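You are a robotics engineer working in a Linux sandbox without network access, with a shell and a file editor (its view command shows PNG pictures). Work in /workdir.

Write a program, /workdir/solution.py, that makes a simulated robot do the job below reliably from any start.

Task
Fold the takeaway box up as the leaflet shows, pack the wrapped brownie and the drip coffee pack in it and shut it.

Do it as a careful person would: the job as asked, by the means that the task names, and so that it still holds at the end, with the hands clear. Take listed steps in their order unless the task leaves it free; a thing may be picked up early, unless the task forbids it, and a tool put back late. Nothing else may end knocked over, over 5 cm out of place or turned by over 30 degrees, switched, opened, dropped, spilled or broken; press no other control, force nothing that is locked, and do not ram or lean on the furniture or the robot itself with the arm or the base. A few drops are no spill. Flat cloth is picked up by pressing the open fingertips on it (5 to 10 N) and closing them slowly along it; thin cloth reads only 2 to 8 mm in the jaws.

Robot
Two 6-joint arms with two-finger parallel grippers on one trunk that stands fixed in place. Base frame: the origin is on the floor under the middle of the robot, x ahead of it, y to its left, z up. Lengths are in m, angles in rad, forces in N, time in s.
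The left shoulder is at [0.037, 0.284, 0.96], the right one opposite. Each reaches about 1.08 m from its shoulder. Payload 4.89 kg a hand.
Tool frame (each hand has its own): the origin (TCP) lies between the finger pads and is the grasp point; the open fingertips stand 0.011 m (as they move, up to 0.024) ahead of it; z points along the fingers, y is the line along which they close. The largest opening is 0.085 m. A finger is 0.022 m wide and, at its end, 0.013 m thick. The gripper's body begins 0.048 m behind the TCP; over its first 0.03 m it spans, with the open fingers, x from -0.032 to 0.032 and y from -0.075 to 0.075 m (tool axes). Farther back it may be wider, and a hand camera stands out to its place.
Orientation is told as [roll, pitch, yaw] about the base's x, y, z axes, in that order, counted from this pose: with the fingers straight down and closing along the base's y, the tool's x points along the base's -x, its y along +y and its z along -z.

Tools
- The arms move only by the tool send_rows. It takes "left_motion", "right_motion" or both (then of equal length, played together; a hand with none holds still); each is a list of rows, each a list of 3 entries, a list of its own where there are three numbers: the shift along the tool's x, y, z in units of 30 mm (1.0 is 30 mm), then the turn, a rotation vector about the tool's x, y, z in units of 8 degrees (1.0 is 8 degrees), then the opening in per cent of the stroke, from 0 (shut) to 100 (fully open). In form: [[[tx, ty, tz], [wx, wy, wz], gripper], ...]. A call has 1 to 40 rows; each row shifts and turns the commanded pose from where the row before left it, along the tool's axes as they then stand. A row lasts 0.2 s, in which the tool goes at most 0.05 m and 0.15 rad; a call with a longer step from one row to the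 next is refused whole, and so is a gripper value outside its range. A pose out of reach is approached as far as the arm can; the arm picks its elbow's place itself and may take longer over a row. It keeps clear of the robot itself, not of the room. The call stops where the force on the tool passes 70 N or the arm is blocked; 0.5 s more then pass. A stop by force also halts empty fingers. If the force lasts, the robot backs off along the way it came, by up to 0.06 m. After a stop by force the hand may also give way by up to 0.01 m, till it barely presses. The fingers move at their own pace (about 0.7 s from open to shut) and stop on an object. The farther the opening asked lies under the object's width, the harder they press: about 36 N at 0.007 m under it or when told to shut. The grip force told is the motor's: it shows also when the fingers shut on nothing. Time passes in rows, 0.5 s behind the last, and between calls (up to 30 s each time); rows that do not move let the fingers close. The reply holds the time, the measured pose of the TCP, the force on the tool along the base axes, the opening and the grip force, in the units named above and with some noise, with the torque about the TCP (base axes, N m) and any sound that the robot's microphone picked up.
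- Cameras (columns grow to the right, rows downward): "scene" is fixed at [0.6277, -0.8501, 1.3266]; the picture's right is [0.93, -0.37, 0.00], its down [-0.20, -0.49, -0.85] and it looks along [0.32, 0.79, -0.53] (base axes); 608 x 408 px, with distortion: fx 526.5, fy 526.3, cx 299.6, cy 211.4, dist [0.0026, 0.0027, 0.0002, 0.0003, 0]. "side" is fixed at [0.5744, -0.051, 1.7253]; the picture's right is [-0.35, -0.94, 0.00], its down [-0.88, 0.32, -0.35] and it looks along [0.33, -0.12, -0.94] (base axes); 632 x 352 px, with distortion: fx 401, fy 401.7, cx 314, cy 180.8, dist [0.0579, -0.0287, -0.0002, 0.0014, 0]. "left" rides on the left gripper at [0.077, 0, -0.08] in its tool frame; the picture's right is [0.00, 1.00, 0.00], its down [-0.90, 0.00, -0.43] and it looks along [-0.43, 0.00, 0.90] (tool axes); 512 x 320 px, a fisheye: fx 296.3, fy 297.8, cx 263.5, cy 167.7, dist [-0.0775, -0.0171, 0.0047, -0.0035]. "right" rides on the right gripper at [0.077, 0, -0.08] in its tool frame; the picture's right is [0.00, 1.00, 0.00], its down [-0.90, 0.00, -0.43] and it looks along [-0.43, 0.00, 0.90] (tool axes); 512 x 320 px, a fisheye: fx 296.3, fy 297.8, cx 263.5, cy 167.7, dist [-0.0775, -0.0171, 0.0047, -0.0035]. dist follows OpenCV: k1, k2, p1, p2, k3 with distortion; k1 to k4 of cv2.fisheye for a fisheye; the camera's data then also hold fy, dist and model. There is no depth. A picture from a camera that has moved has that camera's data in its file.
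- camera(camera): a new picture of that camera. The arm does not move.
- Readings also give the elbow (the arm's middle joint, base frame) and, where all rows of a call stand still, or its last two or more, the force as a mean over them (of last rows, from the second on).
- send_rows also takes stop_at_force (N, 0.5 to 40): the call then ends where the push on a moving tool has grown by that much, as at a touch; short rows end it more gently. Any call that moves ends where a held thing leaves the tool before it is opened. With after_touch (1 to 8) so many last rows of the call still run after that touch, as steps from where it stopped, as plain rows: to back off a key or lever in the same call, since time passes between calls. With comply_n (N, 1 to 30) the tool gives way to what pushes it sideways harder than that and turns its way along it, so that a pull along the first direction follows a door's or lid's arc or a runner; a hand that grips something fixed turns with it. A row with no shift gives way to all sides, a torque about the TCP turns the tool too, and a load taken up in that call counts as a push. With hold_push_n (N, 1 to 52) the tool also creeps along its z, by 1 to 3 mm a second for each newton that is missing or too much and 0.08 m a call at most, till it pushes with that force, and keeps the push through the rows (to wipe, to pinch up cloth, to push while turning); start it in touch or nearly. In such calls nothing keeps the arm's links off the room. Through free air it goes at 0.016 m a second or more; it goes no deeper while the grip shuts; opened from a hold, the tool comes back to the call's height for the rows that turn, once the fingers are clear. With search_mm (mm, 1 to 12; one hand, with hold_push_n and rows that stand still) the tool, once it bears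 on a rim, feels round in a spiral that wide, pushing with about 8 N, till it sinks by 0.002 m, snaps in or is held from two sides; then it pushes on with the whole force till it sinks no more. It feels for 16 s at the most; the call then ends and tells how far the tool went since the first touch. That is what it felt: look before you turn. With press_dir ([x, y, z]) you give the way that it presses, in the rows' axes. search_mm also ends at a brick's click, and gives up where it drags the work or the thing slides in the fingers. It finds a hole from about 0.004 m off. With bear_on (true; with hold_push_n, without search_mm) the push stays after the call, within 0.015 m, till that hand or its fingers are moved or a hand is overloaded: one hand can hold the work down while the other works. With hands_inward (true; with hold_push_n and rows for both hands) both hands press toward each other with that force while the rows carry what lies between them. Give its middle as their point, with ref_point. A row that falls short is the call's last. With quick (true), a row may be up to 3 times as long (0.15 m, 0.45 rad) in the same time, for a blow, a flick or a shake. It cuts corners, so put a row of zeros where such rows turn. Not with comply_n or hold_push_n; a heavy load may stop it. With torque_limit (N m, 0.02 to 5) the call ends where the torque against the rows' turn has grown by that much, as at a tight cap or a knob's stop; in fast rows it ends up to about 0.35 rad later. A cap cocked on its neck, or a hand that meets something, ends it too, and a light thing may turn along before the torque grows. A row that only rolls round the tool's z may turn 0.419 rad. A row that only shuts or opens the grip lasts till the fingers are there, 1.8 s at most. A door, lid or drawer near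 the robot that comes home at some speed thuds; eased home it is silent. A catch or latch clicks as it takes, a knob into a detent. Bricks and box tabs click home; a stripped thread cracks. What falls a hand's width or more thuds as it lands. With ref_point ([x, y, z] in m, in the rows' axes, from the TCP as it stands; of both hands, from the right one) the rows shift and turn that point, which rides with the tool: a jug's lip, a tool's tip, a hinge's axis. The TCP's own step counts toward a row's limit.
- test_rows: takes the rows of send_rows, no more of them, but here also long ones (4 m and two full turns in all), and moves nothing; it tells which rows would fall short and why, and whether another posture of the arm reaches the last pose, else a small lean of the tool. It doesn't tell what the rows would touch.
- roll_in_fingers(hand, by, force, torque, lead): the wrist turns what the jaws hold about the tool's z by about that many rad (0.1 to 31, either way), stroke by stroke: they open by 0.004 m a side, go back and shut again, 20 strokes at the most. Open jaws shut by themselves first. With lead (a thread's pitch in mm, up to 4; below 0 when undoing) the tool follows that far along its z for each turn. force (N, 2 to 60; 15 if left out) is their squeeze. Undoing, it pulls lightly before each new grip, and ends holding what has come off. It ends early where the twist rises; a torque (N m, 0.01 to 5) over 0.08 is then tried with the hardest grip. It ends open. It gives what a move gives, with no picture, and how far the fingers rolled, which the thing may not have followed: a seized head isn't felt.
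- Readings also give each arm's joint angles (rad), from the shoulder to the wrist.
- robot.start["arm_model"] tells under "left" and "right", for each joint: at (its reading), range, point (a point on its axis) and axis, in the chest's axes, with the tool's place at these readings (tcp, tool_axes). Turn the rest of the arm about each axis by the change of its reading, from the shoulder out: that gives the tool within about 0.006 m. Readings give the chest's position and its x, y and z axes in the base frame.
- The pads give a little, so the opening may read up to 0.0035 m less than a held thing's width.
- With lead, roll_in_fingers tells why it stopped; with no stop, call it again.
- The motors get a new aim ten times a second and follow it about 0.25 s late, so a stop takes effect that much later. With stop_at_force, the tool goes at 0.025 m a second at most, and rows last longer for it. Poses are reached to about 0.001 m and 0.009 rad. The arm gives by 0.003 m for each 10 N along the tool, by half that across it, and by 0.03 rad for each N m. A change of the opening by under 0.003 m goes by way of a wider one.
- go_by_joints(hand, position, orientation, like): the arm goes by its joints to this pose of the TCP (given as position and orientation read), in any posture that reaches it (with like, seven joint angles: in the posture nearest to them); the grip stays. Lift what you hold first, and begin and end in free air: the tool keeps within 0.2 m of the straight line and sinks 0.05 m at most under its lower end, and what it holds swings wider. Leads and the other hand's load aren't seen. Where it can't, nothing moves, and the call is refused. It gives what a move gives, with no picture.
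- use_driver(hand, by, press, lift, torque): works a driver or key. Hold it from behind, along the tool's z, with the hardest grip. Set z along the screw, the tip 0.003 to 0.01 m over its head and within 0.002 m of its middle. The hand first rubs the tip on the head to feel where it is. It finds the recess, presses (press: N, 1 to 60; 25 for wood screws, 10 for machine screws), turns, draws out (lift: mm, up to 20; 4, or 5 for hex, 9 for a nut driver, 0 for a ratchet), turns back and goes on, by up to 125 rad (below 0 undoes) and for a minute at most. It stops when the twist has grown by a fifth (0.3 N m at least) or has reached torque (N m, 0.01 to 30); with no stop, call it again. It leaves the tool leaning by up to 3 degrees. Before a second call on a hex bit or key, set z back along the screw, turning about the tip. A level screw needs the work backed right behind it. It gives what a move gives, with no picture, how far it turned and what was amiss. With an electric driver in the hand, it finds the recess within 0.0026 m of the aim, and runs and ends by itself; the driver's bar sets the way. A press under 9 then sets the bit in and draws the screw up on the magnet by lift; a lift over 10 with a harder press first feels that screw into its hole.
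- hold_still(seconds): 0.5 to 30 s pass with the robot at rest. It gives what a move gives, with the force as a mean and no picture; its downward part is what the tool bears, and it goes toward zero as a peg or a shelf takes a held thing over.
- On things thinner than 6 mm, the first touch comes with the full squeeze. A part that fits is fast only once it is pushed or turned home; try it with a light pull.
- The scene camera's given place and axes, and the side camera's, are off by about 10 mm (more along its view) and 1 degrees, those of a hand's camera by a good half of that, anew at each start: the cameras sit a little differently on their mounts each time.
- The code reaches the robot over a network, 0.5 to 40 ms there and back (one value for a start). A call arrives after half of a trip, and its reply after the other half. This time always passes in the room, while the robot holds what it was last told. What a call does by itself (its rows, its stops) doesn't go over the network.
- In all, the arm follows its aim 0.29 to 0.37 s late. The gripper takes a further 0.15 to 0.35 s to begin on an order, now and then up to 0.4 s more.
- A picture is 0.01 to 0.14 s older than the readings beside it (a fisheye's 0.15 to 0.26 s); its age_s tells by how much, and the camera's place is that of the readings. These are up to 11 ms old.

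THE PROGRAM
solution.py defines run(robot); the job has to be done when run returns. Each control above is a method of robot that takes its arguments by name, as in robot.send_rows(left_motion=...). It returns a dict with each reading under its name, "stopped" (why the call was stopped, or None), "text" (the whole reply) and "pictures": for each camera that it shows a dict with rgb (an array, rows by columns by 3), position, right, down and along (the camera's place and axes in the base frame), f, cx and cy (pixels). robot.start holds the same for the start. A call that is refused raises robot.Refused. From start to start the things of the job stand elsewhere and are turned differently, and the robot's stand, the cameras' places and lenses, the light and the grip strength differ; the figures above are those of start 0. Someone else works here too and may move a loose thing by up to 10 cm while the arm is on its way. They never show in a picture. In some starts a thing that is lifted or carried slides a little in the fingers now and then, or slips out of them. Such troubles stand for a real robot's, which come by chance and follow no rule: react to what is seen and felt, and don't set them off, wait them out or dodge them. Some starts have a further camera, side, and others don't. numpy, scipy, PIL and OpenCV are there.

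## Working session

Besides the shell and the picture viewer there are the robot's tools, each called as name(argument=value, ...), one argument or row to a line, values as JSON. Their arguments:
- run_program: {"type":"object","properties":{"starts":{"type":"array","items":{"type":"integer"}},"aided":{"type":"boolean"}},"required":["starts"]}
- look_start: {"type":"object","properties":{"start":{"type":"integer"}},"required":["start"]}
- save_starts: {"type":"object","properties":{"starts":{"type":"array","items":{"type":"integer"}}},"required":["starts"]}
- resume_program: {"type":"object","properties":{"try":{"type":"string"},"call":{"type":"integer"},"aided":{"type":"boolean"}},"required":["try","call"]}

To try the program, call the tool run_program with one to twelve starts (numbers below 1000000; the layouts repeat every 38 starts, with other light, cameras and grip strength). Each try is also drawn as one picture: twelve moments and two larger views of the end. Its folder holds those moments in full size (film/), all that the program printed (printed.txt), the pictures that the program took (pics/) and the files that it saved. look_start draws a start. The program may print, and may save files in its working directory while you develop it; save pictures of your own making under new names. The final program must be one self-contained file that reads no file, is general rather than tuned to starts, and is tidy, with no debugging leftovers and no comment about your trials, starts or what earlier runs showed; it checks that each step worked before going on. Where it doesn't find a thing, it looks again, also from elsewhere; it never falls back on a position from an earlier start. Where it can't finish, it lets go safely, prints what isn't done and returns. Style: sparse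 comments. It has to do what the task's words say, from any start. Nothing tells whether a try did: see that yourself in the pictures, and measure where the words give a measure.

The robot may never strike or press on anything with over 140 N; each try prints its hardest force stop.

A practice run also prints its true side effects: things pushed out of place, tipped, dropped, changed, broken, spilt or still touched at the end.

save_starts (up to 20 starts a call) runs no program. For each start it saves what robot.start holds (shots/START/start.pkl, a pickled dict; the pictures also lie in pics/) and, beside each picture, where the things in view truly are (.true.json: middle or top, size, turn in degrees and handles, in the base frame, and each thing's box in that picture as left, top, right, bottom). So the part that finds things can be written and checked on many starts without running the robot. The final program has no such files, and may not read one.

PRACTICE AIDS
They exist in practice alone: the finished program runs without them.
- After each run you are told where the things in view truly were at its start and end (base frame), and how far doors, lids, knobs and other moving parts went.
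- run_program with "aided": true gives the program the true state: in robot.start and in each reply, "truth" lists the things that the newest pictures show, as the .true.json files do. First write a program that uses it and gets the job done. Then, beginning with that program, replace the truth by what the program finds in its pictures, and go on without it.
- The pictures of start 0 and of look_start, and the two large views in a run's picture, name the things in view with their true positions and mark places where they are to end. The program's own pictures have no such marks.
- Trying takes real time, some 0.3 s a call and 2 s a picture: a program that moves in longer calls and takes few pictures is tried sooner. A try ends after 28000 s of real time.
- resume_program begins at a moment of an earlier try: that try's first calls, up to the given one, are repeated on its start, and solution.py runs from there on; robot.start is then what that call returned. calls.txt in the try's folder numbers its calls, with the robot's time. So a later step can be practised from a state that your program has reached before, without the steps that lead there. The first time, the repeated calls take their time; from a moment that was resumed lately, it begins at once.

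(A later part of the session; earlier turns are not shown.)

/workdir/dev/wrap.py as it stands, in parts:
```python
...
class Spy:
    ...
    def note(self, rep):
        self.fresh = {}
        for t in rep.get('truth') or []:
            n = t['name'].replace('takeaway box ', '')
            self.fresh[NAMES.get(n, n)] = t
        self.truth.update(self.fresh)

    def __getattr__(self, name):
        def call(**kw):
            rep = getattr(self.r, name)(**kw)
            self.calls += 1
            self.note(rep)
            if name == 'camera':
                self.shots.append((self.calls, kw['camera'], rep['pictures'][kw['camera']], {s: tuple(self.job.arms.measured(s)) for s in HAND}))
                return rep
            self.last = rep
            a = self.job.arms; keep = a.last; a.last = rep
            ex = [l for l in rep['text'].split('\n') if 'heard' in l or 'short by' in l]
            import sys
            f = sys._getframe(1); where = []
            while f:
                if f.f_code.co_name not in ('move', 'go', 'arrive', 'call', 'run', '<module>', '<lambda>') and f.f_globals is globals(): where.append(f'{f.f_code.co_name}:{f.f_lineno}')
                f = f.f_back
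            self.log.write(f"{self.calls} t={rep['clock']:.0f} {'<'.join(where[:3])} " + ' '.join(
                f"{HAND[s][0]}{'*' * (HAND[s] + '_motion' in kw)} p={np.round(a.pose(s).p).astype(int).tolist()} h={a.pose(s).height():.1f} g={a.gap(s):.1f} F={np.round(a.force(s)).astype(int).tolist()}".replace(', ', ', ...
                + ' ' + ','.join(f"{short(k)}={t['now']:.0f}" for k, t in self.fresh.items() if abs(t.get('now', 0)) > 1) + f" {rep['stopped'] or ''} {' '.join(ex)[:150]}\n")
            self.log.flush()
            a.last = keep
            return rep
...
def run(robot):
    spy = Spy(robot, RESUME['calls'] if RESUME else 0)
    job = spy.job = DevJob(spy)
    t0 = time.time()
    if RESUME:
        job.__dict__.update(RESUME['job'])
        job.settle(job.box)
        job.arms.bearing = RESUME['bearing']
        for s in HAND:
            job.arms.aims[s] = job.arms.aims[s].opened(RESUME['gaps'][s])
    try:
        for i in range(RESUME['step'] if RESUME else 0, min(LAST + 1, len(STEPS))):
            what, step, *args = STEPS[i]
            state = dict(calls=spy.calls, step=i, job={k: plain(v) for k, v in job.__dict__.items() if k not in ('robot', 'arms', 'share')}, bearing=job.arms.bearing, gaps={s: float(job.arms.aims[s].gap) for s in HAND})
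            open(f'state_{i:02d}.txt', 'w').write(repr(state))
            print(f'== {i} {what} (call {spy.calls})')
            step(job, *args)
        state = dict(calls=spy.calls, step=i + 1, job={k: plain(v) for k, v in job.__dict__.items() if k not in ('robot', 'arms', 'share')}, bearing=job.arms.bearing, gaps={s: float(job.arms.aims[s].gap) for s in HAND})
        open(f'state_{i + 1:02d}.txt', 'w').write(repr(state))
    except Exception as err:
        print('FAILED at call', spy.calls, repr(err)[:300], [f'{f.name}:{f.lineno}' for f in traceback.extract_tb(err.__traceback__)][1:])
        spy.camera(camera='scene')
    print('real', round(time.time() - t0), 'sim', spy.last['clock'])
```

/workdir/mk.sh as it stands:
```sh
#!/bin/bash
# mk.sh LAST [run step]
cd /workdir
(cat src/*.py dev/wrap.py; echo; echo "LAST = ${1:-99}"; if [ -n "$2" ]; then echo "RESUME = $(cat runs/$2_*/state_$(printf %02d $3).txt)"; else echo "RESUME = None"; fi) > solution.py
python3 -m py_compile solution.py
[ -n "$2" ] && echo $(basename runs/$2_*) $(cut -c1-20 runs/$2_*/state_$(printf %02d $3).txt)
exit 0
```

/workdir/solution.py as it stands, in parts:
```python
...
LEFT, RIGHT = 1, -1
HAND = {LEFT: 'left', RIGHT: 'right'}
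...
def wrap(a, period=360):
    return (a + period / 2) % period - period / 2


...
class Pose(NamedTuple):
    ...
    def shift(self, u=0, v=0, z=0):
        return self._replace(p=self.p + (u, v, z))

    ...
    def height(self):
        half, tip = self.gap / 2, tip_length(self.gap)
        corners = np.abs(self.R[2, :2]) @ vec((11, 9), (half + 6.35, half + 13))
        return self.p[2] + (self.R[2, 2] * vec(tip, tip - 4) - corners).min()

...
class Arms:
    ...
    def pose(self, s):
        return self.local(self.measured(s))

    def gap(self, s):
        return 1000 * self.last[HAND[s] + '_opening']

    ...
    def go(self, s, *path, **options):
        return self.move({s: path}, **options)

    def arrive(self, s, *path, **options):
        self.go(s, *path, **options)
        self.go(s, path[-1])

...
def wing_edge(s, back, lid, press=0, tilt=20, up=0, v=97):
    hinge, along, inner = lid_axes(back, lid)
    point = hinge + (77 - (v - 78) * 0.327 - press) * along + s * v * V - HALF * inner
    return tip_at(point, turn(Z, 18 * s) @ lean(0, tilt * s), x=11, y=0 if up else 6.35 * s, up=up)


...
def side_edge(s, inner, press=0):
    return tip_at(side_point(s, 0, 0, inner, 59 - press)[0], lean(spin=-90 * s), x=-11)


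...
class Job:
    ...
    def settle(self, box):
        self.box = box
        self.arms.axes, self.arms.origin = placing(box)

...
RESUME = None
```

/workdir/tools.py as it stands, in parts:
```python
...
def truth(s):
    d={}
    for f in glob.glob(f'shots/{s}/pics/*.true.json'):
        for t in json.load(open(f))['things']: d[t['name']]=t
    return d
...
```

```bash
cd /workdir; cat > lg.sh <<'E'
#!/bin/bash
# lg.sh run from to
awk -v a=$2 -v b=$3 '$1>=a && $1<=b' runs/$1*/log.txt | sed -E 's/ [lr] p=[^ ]* h=[^ ]* g=[^ ]* (F=[^ ]*)/ o\1/g; s/<[a-z_]*:[0-9]*<[a-z_]*:[0-9]* / /' | cut -c1-${4:-210}
E
chmod +x lg.sh; ./lg.sh 065_start2 20 36; echo; ./lg.sh 065_start16 25 33;  ./lg.sh 065_start16 64 73; ./lg.sh 065_start16 160 173; grep -n "def bite" -A22 dev/job.py
```

```text
20 t=32 push:406 l* p=[-53,-13,14] h=-1.1 g=87.3 F=[6,-2,19] oF=[0,1,0]   
21 t=34 push:406 l* p=[-27,-18,14] h=-1.4 g=87.3 F=[3,2,40] oF=[0,0,-2]   
22 t=35 push:406 l* p=[-27,-18,14] h=-1.5 g=87.3 F=[0,1,40] oF=[0,-1,0]   
23 t=36 look:717 oF=[0,1,40] r* p=[-27,-148,194] h=158.2 g=85.0 F=[0,0,-1]   
25 t=40 bite:817<raise_back:843 oF=[0,2,42] r* p=[189,-101,33] h=7.9 g=0.1 F=[1,0,-1]   
26 t=40 bite:817<raise_back:843 oF=[0,1,41] r* p=[190,-102,32] h=7.6 g=0.1 F=[0,1,0]   
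27 t=42 touch:403 oF=[0,1,41] r* p=[192,-102,23] h=-1.5 g=0.1 F=[0,0,0]  stopped in row 5 (right hand): the force on the tool changed by as much as was asked; the commanded pose now lies on the row's line, as f
28 t=43 bite:819<raise_back:843 oF=[1,0,40] r* p=[188,-102,24] h=-0.6 g=0.1 F=[0,0,0]   
29 t=44 bite:821<raise_back:843 oF=[0,1,40] r* p=[182,-103,24] h=-1.0 g=0.1 F=[1,0,0]   
30 t=45 bite:821<raise_back:843 oF=[0,2,40] r* p=[181,-104,24] h=-0.5 g=0.1 F=[6,0,0]   
31 t=46 bite:821<raise_back:843 oF=[0,2,41] r* p=[180,-104,25] h=0.1 g=0.1 F=[10,-1,0]   
32 t=49 raise_back:851 oF=[-2,1,40] r* p=[155,-103,73] h=48.5 g=0.1 F=[0,0,-1]   
33 t=50 raise_back:852 oF=[-2,2,41] r* p=[189,-106,38] h=14.7 g=0.1 F=[1,0,0]   
34 t=52 raise_back:853 oF=[-2,1,40] r* p=[174,-105,32] h=8.2 g=0.1 F=[-1,0,0]   
35 t=58 raise_back:854 oF=[-2,0,40] r* p=[35,-107,116] h=92.6 g=0.1 F=[0,-1,0]   
36 t=60 raise_back:855 oF=[-1,1,41] r* p=[154,-174,162] h=138.6 g=0.1 F=[0,0,0]   

25 t=42 bite:817<raise_back:843 oF=[1,0,41] r* p=[192,-101,35] h=10.6 g=0.0 F=[0,0,0]   
26 t=42 bite:817<raise_back:843 oF=[1,-1,40] r* p=[192,-102,34] h=9.6 g=0.0 F=[1,1,0]   
27 t=44 touch:403 oF=[1,0,40] r* p=[191,-103,23] h=-1.3 g=0.0 F=[1,1,1]  stopped in row 5 (right hand): the force on the tool changed by as much as was asked; the commanded pose now lies on the row's line, as f
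28 t=45 bite:819<raise_back:843 oF=[1,-1,40] r* p=[189,-103,23] h=-1.4 g=0.0 F=[0,0,0]   
29 t=46 bite:821<raise_back:843 oF=[0,-1,40] r* p=[183,-102,25] h=-0.1 g=0.0 F=[3,0,-1]   
30 t=47 bite:821<raise_back:843 oF=[0,0,40] r* p=[182,-102,25] h=0.5 g=0.0 F=[10,0,0]   
31 t=50 raise_back:851 oF=[-2,-1,41] r* p=[158,-103,79] h=54.2 g=0.0 F=[8,-2,3] wR=13,back=3,lid=40  
32 t=52 raise_back:852 oF=[-2,-1,41] r* p=[188,-105,39] h=15.6 g=0.0 F=[0,0,0] lid=15  
33 t=53 raise_back:853 oF=[-3,-2,41] r* p=[178,-105,34] h=10.2 g=0.0 F=[10,0,3] lid=16  
64 t=121 raise_front:876 oF=[0,0,39] r* p=[-124,-142,145] h=120.6 g=0.0 F=[0,0,0] eBL=-29,back=77,lid=-39,eBR=-29  
65 t=123 bite:817<raise_front:877 oF=[-2,0,40] r* p=[-124,-49,34] h=9.6 g=0.0 F=[0,0,0] eBL=-29,back=77,lid=-39  
66 t=124 bite:817<raise_front:877 oF=[-1,0,39] r* p=[-123,-50,33] h=9.1 g=0.0 F=[1,0,1] eBL=-29,back=77,lid=-39  
67 t=126 touch:403 oF=[0,1,39] r* p=[-123,-50,19] h=-5.1 g=0.0 F=[0,0,0] eBL=-29,back=77,lid=-39  
68 t=127 bite:819<raise_front:877 oF=[-1,1,39] r* p=[-120,-51,24] h=-0.3 g=0.0 F=[-1,0,0] eBL=-29,back=77,lid=-39  
69 t=128 bite:821<raise_front:877 oF=[-1,0,39] r* p=[-113,-50,23] h=-0.6 g=0.0 F=[-3,1,1] eBL=-29,back=77,lid=-39  
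70 t=129 bite:821<raise_front:877 oF=[1,1,39] r* p=[-112,-51,23] h=-1.2 g=0.0 F=[-9,-3,0] eBL=-29,back=77,lid=-39  
71 t=131 raise_front:882 oF=[1,0,39] r* p=[-98,-51,59] h=35.4 g=0.0 F=[0,0,0] eBL=-29,back=77,lid=-39  
72 t=132 raise_front:883 oF=[0,0,38] r* p=[-125,-50,30] h=4.2 g=0.0 F=[-1,0,0] eBL=-29,back=77,lid=-39  
73 t=135 raise_front:884 oF=[1,0,39] r* p=[-109,-49,40] h=15.1 g=0.0 F=[0,-1,0] eBL=-29,back=77,lid=-39  
160 t=334 lock_side:953 l* p=[0,202,46] h=26.3 g=0.0 F=[1,0,0] oF=[1,0,34] eBR=89,iL=19,tL=3,back=88,oL=49,eBL=89  
161 t=338 roll:956<lock_side:958 l* p=[-1,146,75] h=53.8 g=0.0 F=[-1,0,0] oF=[1,-1,33] iL=19,eBR=89,tL=3,oL=62,eBL=89,wL=1,back=88  
162 t=341 roll:956<lock_side:959 l* p=[0,108,92] h=68.8 g=0.0 F=[-1,1,0] oF=[1,-1,34] iL=20,eBR=89,tL=4,oL=88,wL=1,eBL=89,back=88  
163 t=342 roll:956<lock_side:960 l* p=[-1,125,75] h=39.2 g=47.9 F=[-1,1,1] oF=[2,-1,33] eBR=89,tL=6,iL=23,oL=87,eBL=89,wL=1,back=88  
164 t=344 roll:956<lock_side:961 l* p=[1,108,72] h=38.7 g=49.6 F=[-2,3,5] oF=[1,0,33] tL=36,eBR=89,oL=91,iL=36,eBL=93,wL=1,back=88  
165 t=345 roll:956<lock_side:962 l* p=[0,103,65] h=36.0 g=48.1 F=[0,0,2] oF=[1,-1,34] tL=94,eBR=89,oL=88,iL=32,eBL=89,wL=1,back=88  
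166 t=350 dwell:425<lock_side:963 oF=[0,0,3] oF=[0,-1,35] tL=94,eBR=89,oL=88,iL=32,eBL=89,wL=1,back=88  
167 t=352 roll:956<lock_side:964 l* p=[-1,88,54] h=26.3 g=47.7 F=[0,-1,1] oF=[0,0,35] tL=96,oL=88,iL=32,eBR=89,eBL=89,wL=1,back=88  
168 t=354 lock_side:966 l* p=[0,74,50] h=24.5 g=39.2 F=[-1,1,0] oF=[0,-1,35] tL=98,iL=35,oL=89,eBR=89,eBL=89,wL=1,back=88  
169 t=355 lock_side:966 l* p=[0,78,43] h=18.6 g=28.1 F=[2,2,2] oF=[0,-1,36] iL=53,tL=99,oL=89,eBR=89,eBL=89,wL=1,back=88  
170 t=357 lock_side:966 l* p=[0,79,42] h=17.7 g=23.5 F=[0,-1,4] oF=[0,0,36] iL=62,oL=89,tL=98,eBL=89,eBR=89,wL=1,back=88  
171 t=358 lock_side:967 l* p=[0,82,42] h=18.1 g=18.9 F=[0,-5,3] oF=[1,-1,34] iL=84,oL=89,tL=83,eBL=89,eBR=89,wL=1,back=88  
172 t=360 grip:399 l* p=[0,82,42] h=18.2 g=18.4 F=[-1,-3,4] oF=[0,-1,35] iL=86,oL=89,tL=81,eBL=89,eBR=89,wL=1,back=88  
12:def bite(b, h, P, d, want=9):
13-    for p in (1, 3.5, 6, 8.5, 11):
14-        b.go(h, P(0, p), step=3); f = -b.force(h) @ d
15-        if f > want: break
16-    print('   bite', p, round(f, 1))
17-    return p
18-def raise_back(b):
19-    sc = shift(back_push(0, 0, -9, v=97), dz=8)
20-    b.move(left=[shift(HOLD_BACK, dz=5), HOLD_BACK], right=[shift(sc, dz=100), sc]); b.settle(L, Rt)
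21-    b.bear(L, 40); b.locate()
22-    b.touch(Rt, (0, 0, -16)); dz = b.aim(Rt)[0][2] - back_push(0, 0)[0][2]
23-    P = lambda a, q=None: shift(back_push(0, a, p if q is None else q, v=97), dz=dz + 0.3)
24-    p = bite(b, Rt, P, -U)
25-    b.go(Rt, *[P(a) for a in (2, 5, 10, 15, 20, 25, 30, 35, 40, 45, 50)], step=8); b.brief('bite1')
26-    Q = lambda B, l, p=0: back_push(B, l, p, 35, 12, 95)
27-    b.go(Rt, P(40), P(30), shift(P(25), du=14), Q(0, 20, -12))
28-    b.go(Rt, Q(0, 20, 4), step=4)
29-    b.go(Rt, *[Q(B, l, 3) for B, l in ((3, 28), (10, 35), (20, 42), (30, 48), (40, 53), (50, 58), (65, 65))], step=8); b.brief('bite2')
30-    b.go(Rt, Q(50, 55), Q(35, 40), shift(Q(30, 30), 15, -40, 15))
31-    w = back_pinch(22, 62, 85)
32-    b.go(Rt, shift(b.aim(Rt), dv=-30, dz=30), back_off(w, 70)); b.settle(Rt); b.cam('scene'); b.brief('off')
33-    b.go(Rt, w, step=15)
34-    b.go(Rt, back_pinch(22, 62, 0), wait=4); print(b.last['right_opening'], b.last['right_grasp_force'])
```

```bash
cd /workdir; grep -n "def lock_side" -A26 dev/job.py | cut -c1-190; for r in 050 051 052 053 054 055; do echo run $r; grep -iE -B3 -A3 "click" runs/${r}_start2/printed.txt | cut -c1-200 | head -16; done 2>/dev/null | head -60; grep -n "def raise_front" -A8 dev/job.py | cut -c1-200
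```

```text
run 050
run 051
run 052
-- lock(b,1)
down 39 0.0132 e(1,-1,11) F(-6,-2,22) H34 oL=89 tL=79 B=91 F=91 iL=91 (1,0) 2 
down 39 0.0132 e(1,-1,23) F(-9,1,45) H32 oL=90 tL=75 B=91 F=91 iL=94 (1,0) 2 
   > heard: click
down 26 0.0095 e(3,0,18) F(-3,4,35) H33 oL=90 tL=89 B=91 F=91 iL=92 (1,0) 2 
off e(1,-1,-1) F(0,-1,1) H35 oL=90 tL=88 B=91 F=91 iL=91 (1,0) 2 
-- swap(b)
run 053
run 054
op 0.0094 e(-1,0,0) F(3,-2,0) H36 oL=90 tL=71 iL=109 (0,0) 2 
-- lock(b,1) 314.9
down 17 0.0094 e(-1,0,12) F(-8,3,25) H34 oL=90 tL=72 B=91 F=91 iL=108 (0,0) 2 
   > heard: click
down 14 0.0094 e(0,0,17) F(-9,7,37) H34 oL=90 tL=82 B=91 F=91 iL=99 (0,0) 2 
off e(1,1,1) F(0,1,0) H35 oL=90 tL=83 B=91 F=91 iL=96 (0,0) 2 
-- swap(b) 325.3
--
op 0.0201 e(1,0,2) F(1,3,4) H9 iR=79 tR=86 oR=89 (1,-1) 2 
op 0.0091 e(1,-1,2) F(-1,-3,8) H11 iR=110 tR=70 oR=90 (1,0) 2 
-- lock(b,-1) 398.2
   > heard: click
down 16 0.0097 e(1,-1,8) F(-2,-1,18) H12 iR=99 tR=82 oR=90 (1,0) 2 
off e(0,0,-1) F(0,0,-1) H11 iR=98 tR=82 oR=90 (1,0) 2 
-- park(b) 405.5
run 055
-- swap2(b) 463.6
let [ 1.2  0.7 10.4] [-0.9 -0.4 -1.7]
let [-0.3 -0.6 -0.5] [-1.  -0.4 -1.7]
   > heard: click
grip e(0,0,0) F(-2,2,13) H0 lid=-18 (0,0) 2 
0.0096
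-- wing(b,1) 478.8
40:def raise_front(b):
41-    b.release(L, 20)
42-    sc = shift(front_edge(0, -9), dz=8)
43-    b.move(left=[shift(HOLD_FRONT, du=-30, dz=20), shift(HOLD_FRONT, du=-20), HOLD_FRONT], right=[shift(b.aim(Rt), du=-120, dz=30), shift(sc, dz=60, dv=-40), sc]); b.settle(L, Rt)
44-    b.bear(L, 40); b.locate(); b.brief('held')
45-    b.touch(Rt, (0, 0, -14)); dz = b.aim(Rt)[0][2] - front_edge(0)[0][2]
46-    P = lambda a, q=None: shift(front_edge(a, p if q is None else q), dz=dz + 0.3)
47-    p = bite(b, Rt, P, U, 7)
48-    b.go(Rt, *[P(a) for a in (3, 8, 15, 25, 33, 40)], step=8); b.brief('40', Rt, 'F')
```

```bash
cd /workdir; python - <<'E'
p='dev/wrap.py'; t=open(p).read()
t=t.replace("""g={a.gap(s):.1f} F=""","""g={a.gap(s):.1f}/{rep[HAND[s] + '_grasp_force']:.0f} F=""")
t=t.replace("""    try:
        for i in range(RESUME""","""    if 'experiment' in globals():
        return experiment(job, spy)
    try:
        for i in range(RESUME""")
open(p,'w').write(t)
E
cat > dev/x1.py <<'E'

def experiment(job, spy):
    arms, s = job.arms, RIGHT
    t = spy.truth['takeaway box']
    job.settle(job.box | dict(x=t['centre'][0] * 1e3, y=t['centre'][1] * 1e3, z=748, yaw=-6.5))
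    kinds = {'wing': (lambda a, p: wing_edge(s, 0, a, p), -U, 'lid'), 'side': (lambda a, p: side_edge(s, a, p), V, ('inner', s))}
    for kind, (edge, d, key) in kinds.items():
        arms.go(s, edge(0, -9).shift(z=60))
        arms.go(s, edge(0, -9).shift(z=9))
        spy.camera(camera='scene')
        for rep in range(3):
            for force, step, clear in ((9, 8, .3), (16, 8, .3), (9, 1.5, .3), (9, 8, -1)):
                arms.arrive(s, edge(0, -9).shift(z=4))
                z = clear + edge(0, 0).p[2] - edge(0, 0).height() + 0 - edge(0, 0).p[2]
                arms.go(s, edge(0, -6).shift(z=z), step=5)
                for press in (1, 3.5, 6, 8.5, 11, 13):
                    arms.go(s, edge(0, press).shift(z=z), step=3)
                    if -arms.force(s) @ d > force: break
                o = f'{kind} f={force} st={step} c={clear} | p={press} h={arms.pose(s).height():.1f} F={np.round(arms.force(s)).astype(int)}'
                for A in ((2, 5), (10, 16)):
                    arms.go(s, *[edge(a, press).shift(z=z) for a in A], step=step)
                    o += f" | h={arms.pose(s).height():.1f} F={np.round(arms.force(s)).astype(int)} a={spy.truth.get(key, {}).get('now', -99):.1f}"
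                arms.go(s, edge(8, press - 2).shift(z=z), edge(3, -9).shift(z=z + 2))
                print(o, f"rest {spy.truth.get(key, {}).get('now', -99):.1f}")
E
./mk.sh 99 065_start2 2; cat dev/x1.py >> solution.py
```

```text
065_start2_*cat: 'runs/065_start2_*/state_02.txt': No such file or directory
  File "solution.py", line 1366
    RESUME = 
             ^
SyntaxError: invalid syntax
cut: 'runs/065_start2_*/state_02.txt': No such file or directory
```

resume_program(
  try="065_start2",
  call=24,
  aided=true,
)

```text
start 2: the program crashed; ended at 36 s after 0 calls; force stops 0; side effects: takeaway box is still touched; picture: runs/066_start2/film.png
truly, at the start (base frame, m): takeaway box middle [0.75, -0.04, 0.749], turned -90.0 degrees; wrapped brownie middle [0.855, 0.251, 0.756], turned 109.0 degrees; takeaway box inside top [0.754, -0.04, 0.751], turned -90.0 degrees; drip coffee pack middle [0.904, -0.25, 0.756], turned -167.0 degrees; takeaway box left inner wall middle [0.75, 0.141, 0.749], turned to -0.0 degrees (shut 90.0, open 0.0); takeaway box left wall top middle [0.75, 0.11, 0.749], turned to -0.0 degrees (shut 90.0, open 0.0); takeaway box left front ear middle [0.679, 0.064, 0.749], turned to -0.0 degrees (shut 90.0, open 0.0); takeaway box right inner wall middle [0.75, -0.221, 0.749], turned to -0.0 degrees (shut 90.0, open 0.0); takeaway box left outer wall middle [0.75, 0.078, 0.749], turned to 0.0 degrees (shut 90.0, open 0.0); takeaway box right front ear middle [0.679, -0.144, 0.749], turned to -0.0 degrees (shut 90.0, open 0.0); takeaway box right wall top middle [0.75, -0.19, 0.749], turned to -0.0 degrees (shut 90.0, open 0.0); takeaway box right outer wall middle [0.75, -0.158, 0.749], turned to 0.0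 degrees (shut 90.0, open 0.0); takeaway box left back ear middle [0.821, 0.064, 0.749], turned to 0.0 degrees (shut 90.0, open 0.0); takeaway box right back ear middle [0.821, -0.144, 0.749], turned to 0.0 degrees (shut 90.0, open 0.0); takeaway box front wall middle [0.677, -0.04, 0.749], turned to 0.0 degrees (shut 90.0, open 0.0); takeaway box left lid wing middle [0.894, 0.058, 0.749], turned to 0.0 degrees (shut 90.0, open 0.0)
truly, at the end (base frame, m): takeaway box middle [0.729, -0.04, 0.749], turned -97.0 degrees; wrapped brownie middle [0.855, 0.251, 0.756], turned 109.0 degrees; takeaway box inside top [0.733, -0.041, 0.751], turned -97.0 degrees; drip coffee pack middle [0.904, -0.25, 0.756], turned -167.0 degrees; takeaway box front wall middle [0.657, -0.031, 0.75], turned to 0.3 degrees (shut 90.0, open 0.0); takeaway box right front ear middle [0.645, -0.135, 0.75], turned to 0.1 degrees (shut 90.0, open 0.0); takeaway box back wall middle [0.801, -0.049, 0.75], turned to -0.0 degrees (shut 90.0, open 0.0); takeaway box right outer wall middle [0.714, -0.157, 0.75], turned to 0.3 degrees (shut 90.0, open 0.0); takeaway box left front ear middle [0.671, 0.071, 0.75], turned to 0.1 degrees (shut 90.0, open 0.0); takeaway box right back ear middle [0.787, -0.152, 0.75], turned to 0.1 degrees (shut 90.0, open 0.0); takeaway box right wall top middle [0.71, -0.189, 0.75], turned to 0.1 degrees (shut 90.0, open 0.0); takeaway box left outer wall middle [0.743, 0.076, 0.75], turned to 0.2 degrees (shut 90.0, open 0.0); box board middle [0.835, -0.04, 0.744], turned -90.0 degrees; takeaway box left back ear middle [0.812, 0.054, 0.75], turned to 0.1 degrees (shut 90.0, open 0.0); takeaway box right inner wall middle [0.707, -0.22, 0.75], turned to 0.1 degrees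 (shut 90.0, open 0.0); takeaway box left wall top middle [0.747, 0.108, 0.75], turned to 0.0 degrees (shut 90.0, open 0.0)
truly, parts that move: takeaway box left inner wall turns from 90 (shut) to 0 (open) degrees: -0 at the start, -0 to -0 on the way, -0 at the end; takeaway box left wall top turns from 90 (shut) to 0 (open) degrees: -0 at the start, -0 to -0 on the way, 0 at the end; takeaway box left front ear turns from 90 (shut) to 0 (open) degrees: -0 at the start, -0 to 0.1 on the way, 0.1 at the end; takeaway box right inner wall turns from 90 (shut) to 0 (open) degrees: -0 at the start, -0 to 0.1 on the way, 0.1 at the end; takeaway box left outer wall turns from 90 (shut) to 0 (open) degrees: 0 at the start, 0 to 0.2 on the way, 0.2 at the end; takeaway box right front ear turns from 90 (shut) to 0 (open) degrees: -0 at the start, -0 to 0.1 on the way, 0.1 at the end; takeaway box right wall top turns from 90 (shut) to 0 (open) degrees: -0 at the start, -0 to 0.1 on the way, 0.1 at the end; takeaway box right outer wall turns from 90 (shut) to 0 (open) degrees: 0 at the start, 0 to 0.3 on the way, 0.3 at the end
Traceback (most recent call last):
  File "solution.py", line 1366
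    RESUME = 
             ^
SyntaxError: invalid syntax
```

```bash
cd /workdir; sed -i 's#runs/$2_\*#runs/$2*#g' mk.sh; ./mk.sh 99 065_start2 2; cat dev/x1.py >> solution.py; python -m py_compile solution.py && echo ok
```

```text
065_start2 {'calls': 12, 'step'
ok
```

resume_program(
  try="065_start2",
  call=24,
  aided=true,
)

```text
start 2: the program ran to its end; ended at 263 s after 227 calls; force stops 0; side effects: takeaway box is still touched; picture: runs/067_start2/film.png
truly, at the start (base frame, m): takeaway box middle [0.75, -0.04, 0.749], turned -90.0 degrees; wrapped brownie middle [0.855, 0.251, 0.756], turned 109.0 degrees; takeaway box inside top [0.754, -0.04, 0.751], turned -90.0 degrees; drip coffee pack middle [0.904, -0.25, 0.756], turned -167.0 degrees; takeaway box left inner wall middle [0.75, 0.141, 0.749], turned to -0.0 degrees (shut 90.0, open 0.0); takeaway box left wall top middle [0.75, 0.11, 0.749], turned to -0.0 degrees (shut 90.0, open 0.0); takeaway box left front ear middle [0.679, 0.064, 0.749], turned to -0.0 degrees (shut 90.0, open 0.0); takeaway box right inner wall middle [0.75, -0.221, 0.749], turned to -0.0 degrees (shut 90.0, open 0.0); takeaway box left outer wall middle [0.75, 0.078, 0.749], turned to 0.0 degrees (shut 90.0, open 0.0); takeaway box right front ear middle [0.679, -0.144, 0.749], turned to -0.0 degrees (shut 90.0, open 0.0); takeaway box right wall top middle [0.75, -0.19, 0.749], turned to -0.0 degrees (shut 90.0, open 0.0); takeaway box right outer wall middle [0.75, -0.158, 0.749], turned to 0.0 degrees (shut 90.0, open 0.0); takeaway box left back ear middle [0.821, 0.064, 0.749], turned to 0.0 degrees (shut 90.0, open 0.0); takeaway box right back ear middle [0.821, -0.144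, 0.749], turned to 0.0 degrees (shut 90.0, open 0.0); takeaway box front wall middle [0.677, -0.04, 0.749], turned to 0.0 degrees (shut 90.0, open 0.0); takeaway box left lid wing middle [0.894, 0.058, 0.749], turned to 0.0 degrees (shut 90.0, open 0.0)
truly, at the end (base frame, m): takeaway box middle [0.728, -0.038, 0.749], turned -98.0 degrees; wrapped brownie middle [0.855, 0.251, 0.756], turned 109.0 degrees; takeaway box inside top [0.732, -0.038, 0.751], turned -98.0 degrees; drip coffee pack middle [0.904, -0.25, 0.756], turned -167.0 degrees; takeaway box front wall middle [0.656, -0.028, 0.75], turned to 0.4 degrees (shut 90.0, open 0.0); takeaway box right inner wall middle [0.703, -0.217, 0.752], turned to 0.9 degrees (shut 90.0, open 0.0); takeaway box right wall top middle [0.707, -0.186, 0.751], turned to 0.8 degrees (shut 90.0, open 0.0); takeaway box right front ear middle [0.643, -0.131, 0.75], turned to 0.1 degrees (shut 90.0, open 0.0); takeaway box back wall middle [0.801, -0.048, 0.749], turned to -0.0 degrees (shut 90.0, open 0.0); takeaway box right outer wall middle [0.712, -0.154, 0.75], turned to 0.9 degrees (shut 90.0, open 0.0); takeaway box left front ear middle [0.672, 0.075, 0.75], turned to 0.1 degrees (shut 90.0, open 0.0); takeaway box right back ear middle [0.784, -0.151, 0.75], turned to 0.1 degrees (shut 90.0, open 0.0); takeaway box left outer wall middle [0.745, 0.078, 0.75], turned to 0.2 degrees (shut 90.0, open 0.0); box board middle [0.835, -0.04, 0.744], turned -90.0 degrees; takeaway box left back ear middle [0.813, 0.055, 0.75], turned to 0.0 degrees (shut 90.0, open 0.0); takeaway box left wall top middle [0.749, 0.111, 0.75], turned to -0.0 degrees (shut 90.0, open 0.0)
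truly, parts that move: takeaway box left inner wall turns from 90 (shut) to 0 (open) degrees: -0 at the start, -0 to -0 on the way, -0 at the end; takeaway box left wall top turns from 90 (shut) to 0 (open) degrees: -0 at the start, -0 to -0 on the way, -0 at the end; takeaway box left front ear turns from 90 (shut) to 0 (open) degrees: -0 at the start, -0 to 0.1 on the way, 0.1 at the end; takeaway box right inner wall turns from 90 (shut) to 0 (open) degrees: -0 at the start, -0 to 10.2 on the way, 0.9 at the end; takeaway box left outer wall turns from 90 (shut) to 0 (open) degrees: 0 at the start, 0 to 0.2 on the way, 0.2 at the end; takeaway box right front ear turns from 90 (shut) to 0 (open) degrees: -0 at the start, -0 to 0.1 on the way, 0.1 at the end; takeaway box right wall top turns from 90 (shut) to 0 (open) degrees: -0 at the start, -0 to 8.8 on the way, 0.8 at the end; takeaway box right outer wall turns from 90 (shut) to 0 (open) degrees: 0 at the start, 0 to 2 on the way, 0.9 at the end
1.5 c=0.3 | p=3.5 h=0.7 F=[11  1  0] | h=5.1 F=[ 9 -1  0] a=1.2 | h=19.1 F=[ 9 -3  1] a=5.1 rest 0.3
wing f=9 st=8 c=-1 | p=6 h=0.3 F=[12  1  0] | h=4.9 F=[12  0  0] a=1.4 | h=16.8 F=[11 -2  1] a=5.0 rest 0.5
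wing f=9 st=8 c=0.3 | p=6 h=0.3 F=[11  1  0] | h=6.1 F=[15  0  0] a=2.4 | h=19.2 F=[12  0  1] a=5.5 rest 0.3
wing f=16 st=8 c=0.3 | p=8.5 h=2.5 F=[17  0  1] | h=7.3 F=[15  0  1] a=2.9 | h=19.9 F=[17  0  1] a=8.7 rest 0.4
wing f=9 st=1.5 c=0.3 | p=6 h=0.8 F=[10 -1  1] | h=6.2 F=[12  0  0] a=1.8 | h=19.3 F=[10 -1  0] a=5.1 rest 0.3
wing f=9 st=8 c=-1 | p=6 h=0.3 F=[11 -1  2] | h=3.9 F=[ 9 -1  0] a=0.8 | h=16.0 F=[11 -1  1] a=4.5 rest 0.7
wing f=9 st=8 c=0.3 | p=6 h=0.6 F=[11  1  0] | h=6.4 F=[14  0  1] a=2.3 | h=20.2 F=[13  0  1] a=6.4 rest 0.3
wing f=16 st=8 c=0.3 | p=11 h=0.5 F=[20 -2  1] | h=6.2 F=[19 -3  0] a=3.2 | h=18.2 F=[20 -2  2] a=9.5 rest 0.5
wing f=9 st=1.5 c=0.3 | p=8.5 h=0.4 F=[14  0  1] | h=5.4 F=[11 -2  0] a=1.6 | h=18.3 F=[12 -1  1] a=5.4 rest 0.3
wing f=9 st=8 c=-1 | p=6 h=0.3 F=[11  1  2] | h=4.4 F=[8 0 0] a=1.1 | h=17.0 F=[ 9 -1  0] a=4.3 rest 0.4
side f=9 st=8 c=0.3 | p=3.5 h=-0.2 F=[  2 -11   4] | h=3.4 F=[  2 -10   0] a=1.7 | h=15.1 F=[ 3 -9  1] a=7.7 rest 1.1
side f=16 st=8 c=0.3 | p=8.5 h=-0.1 F=[  1 -20   2] | h=3.6 F=[  3 -17   2] a=3.6 | h=14.3 F=[  0 -16   4] a=9.6 rest 0.9
side f=9 st=1.5 c=0.3 | p=3.5 h=1.2 F=[  1 -10   1] | h=5.9 F=[-2 -8  0] a=2.3 | h=15.5 F=[-2 -6  1] a=7.0 rest 1.0
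side f=9 st=8 c=-1 | p=6 h=-0.2 F=[ -2 -14   2] | h=4.1 F=[  1 -12   1] a=3.7 | h=14.8 F=[  0 -12   2] a=9.4 rest 0.9
side f=9 st=8 c=0.3 | p=6 h=-0.2 F=[ -2 -10   2] | h=4.4 F=[-2 -7  0] a=1.6 | h=14.7 F=[-3 -9  2] a=9.0 rest 0.9
side f=16 st=8 c=0.3 | p=8.5 h=0.1 F=[  1 -18   0] | h=5.1 F=[  0 -18   1] a=4.3 | h=16.3 F=[  0 -16   4] a=10.2 rest 0.8
side f=9 st=1.5 c=0.3 | p=6 h=1.0 F=[ -1 -12   0] | h=4.5 F=[ -3 -14   1] a=3.7 | h=14.6 F=[ -1 -11   2] a=8.6 rest 0.9
side f=9 st=8 c=-1 | p=6 h=-0.0 F=[  0 -13   1] | h=3.6 F=[  1 -11   1] a=2.1 | h=14.9 F=[-1 -9  2] a=9.3 rest 0.9
side f=9 st=8 c=0.3 | p=6 h=-0.0 F=[ -2 -13   0] | h=4.8 F=[ -3 -12   1] a=4.1 | h=15.9 F=[ -2 -11   2] a=9.8 rest 0.8
side f=16 st=8 c=0.3 | p=8.5 h=0.1 F=[ -2 -20   0] | h=5.5 F=[  3 -17   1] a=4.3 | h=14.8 F=[ -2 -15   3] a=9.2 rest 0.9
side f=9 st=1.5 c=0.3 | p=6 h=0.0 F=[  0 -13   2] | h=4.5 F=[-2 -7  1] a=1.8 | h=15.2 F=[-1 -9  1] a=8.8 rest 0.8
side f=9 st=8 c=-1 | p=6 h=-0.2 F=[ -2 -14   3] | h=4.5 F=[  2 -10   1] a=2.0 | h=15.7 F=[ 0 -9  1] a=9.2 rest 0.9
```

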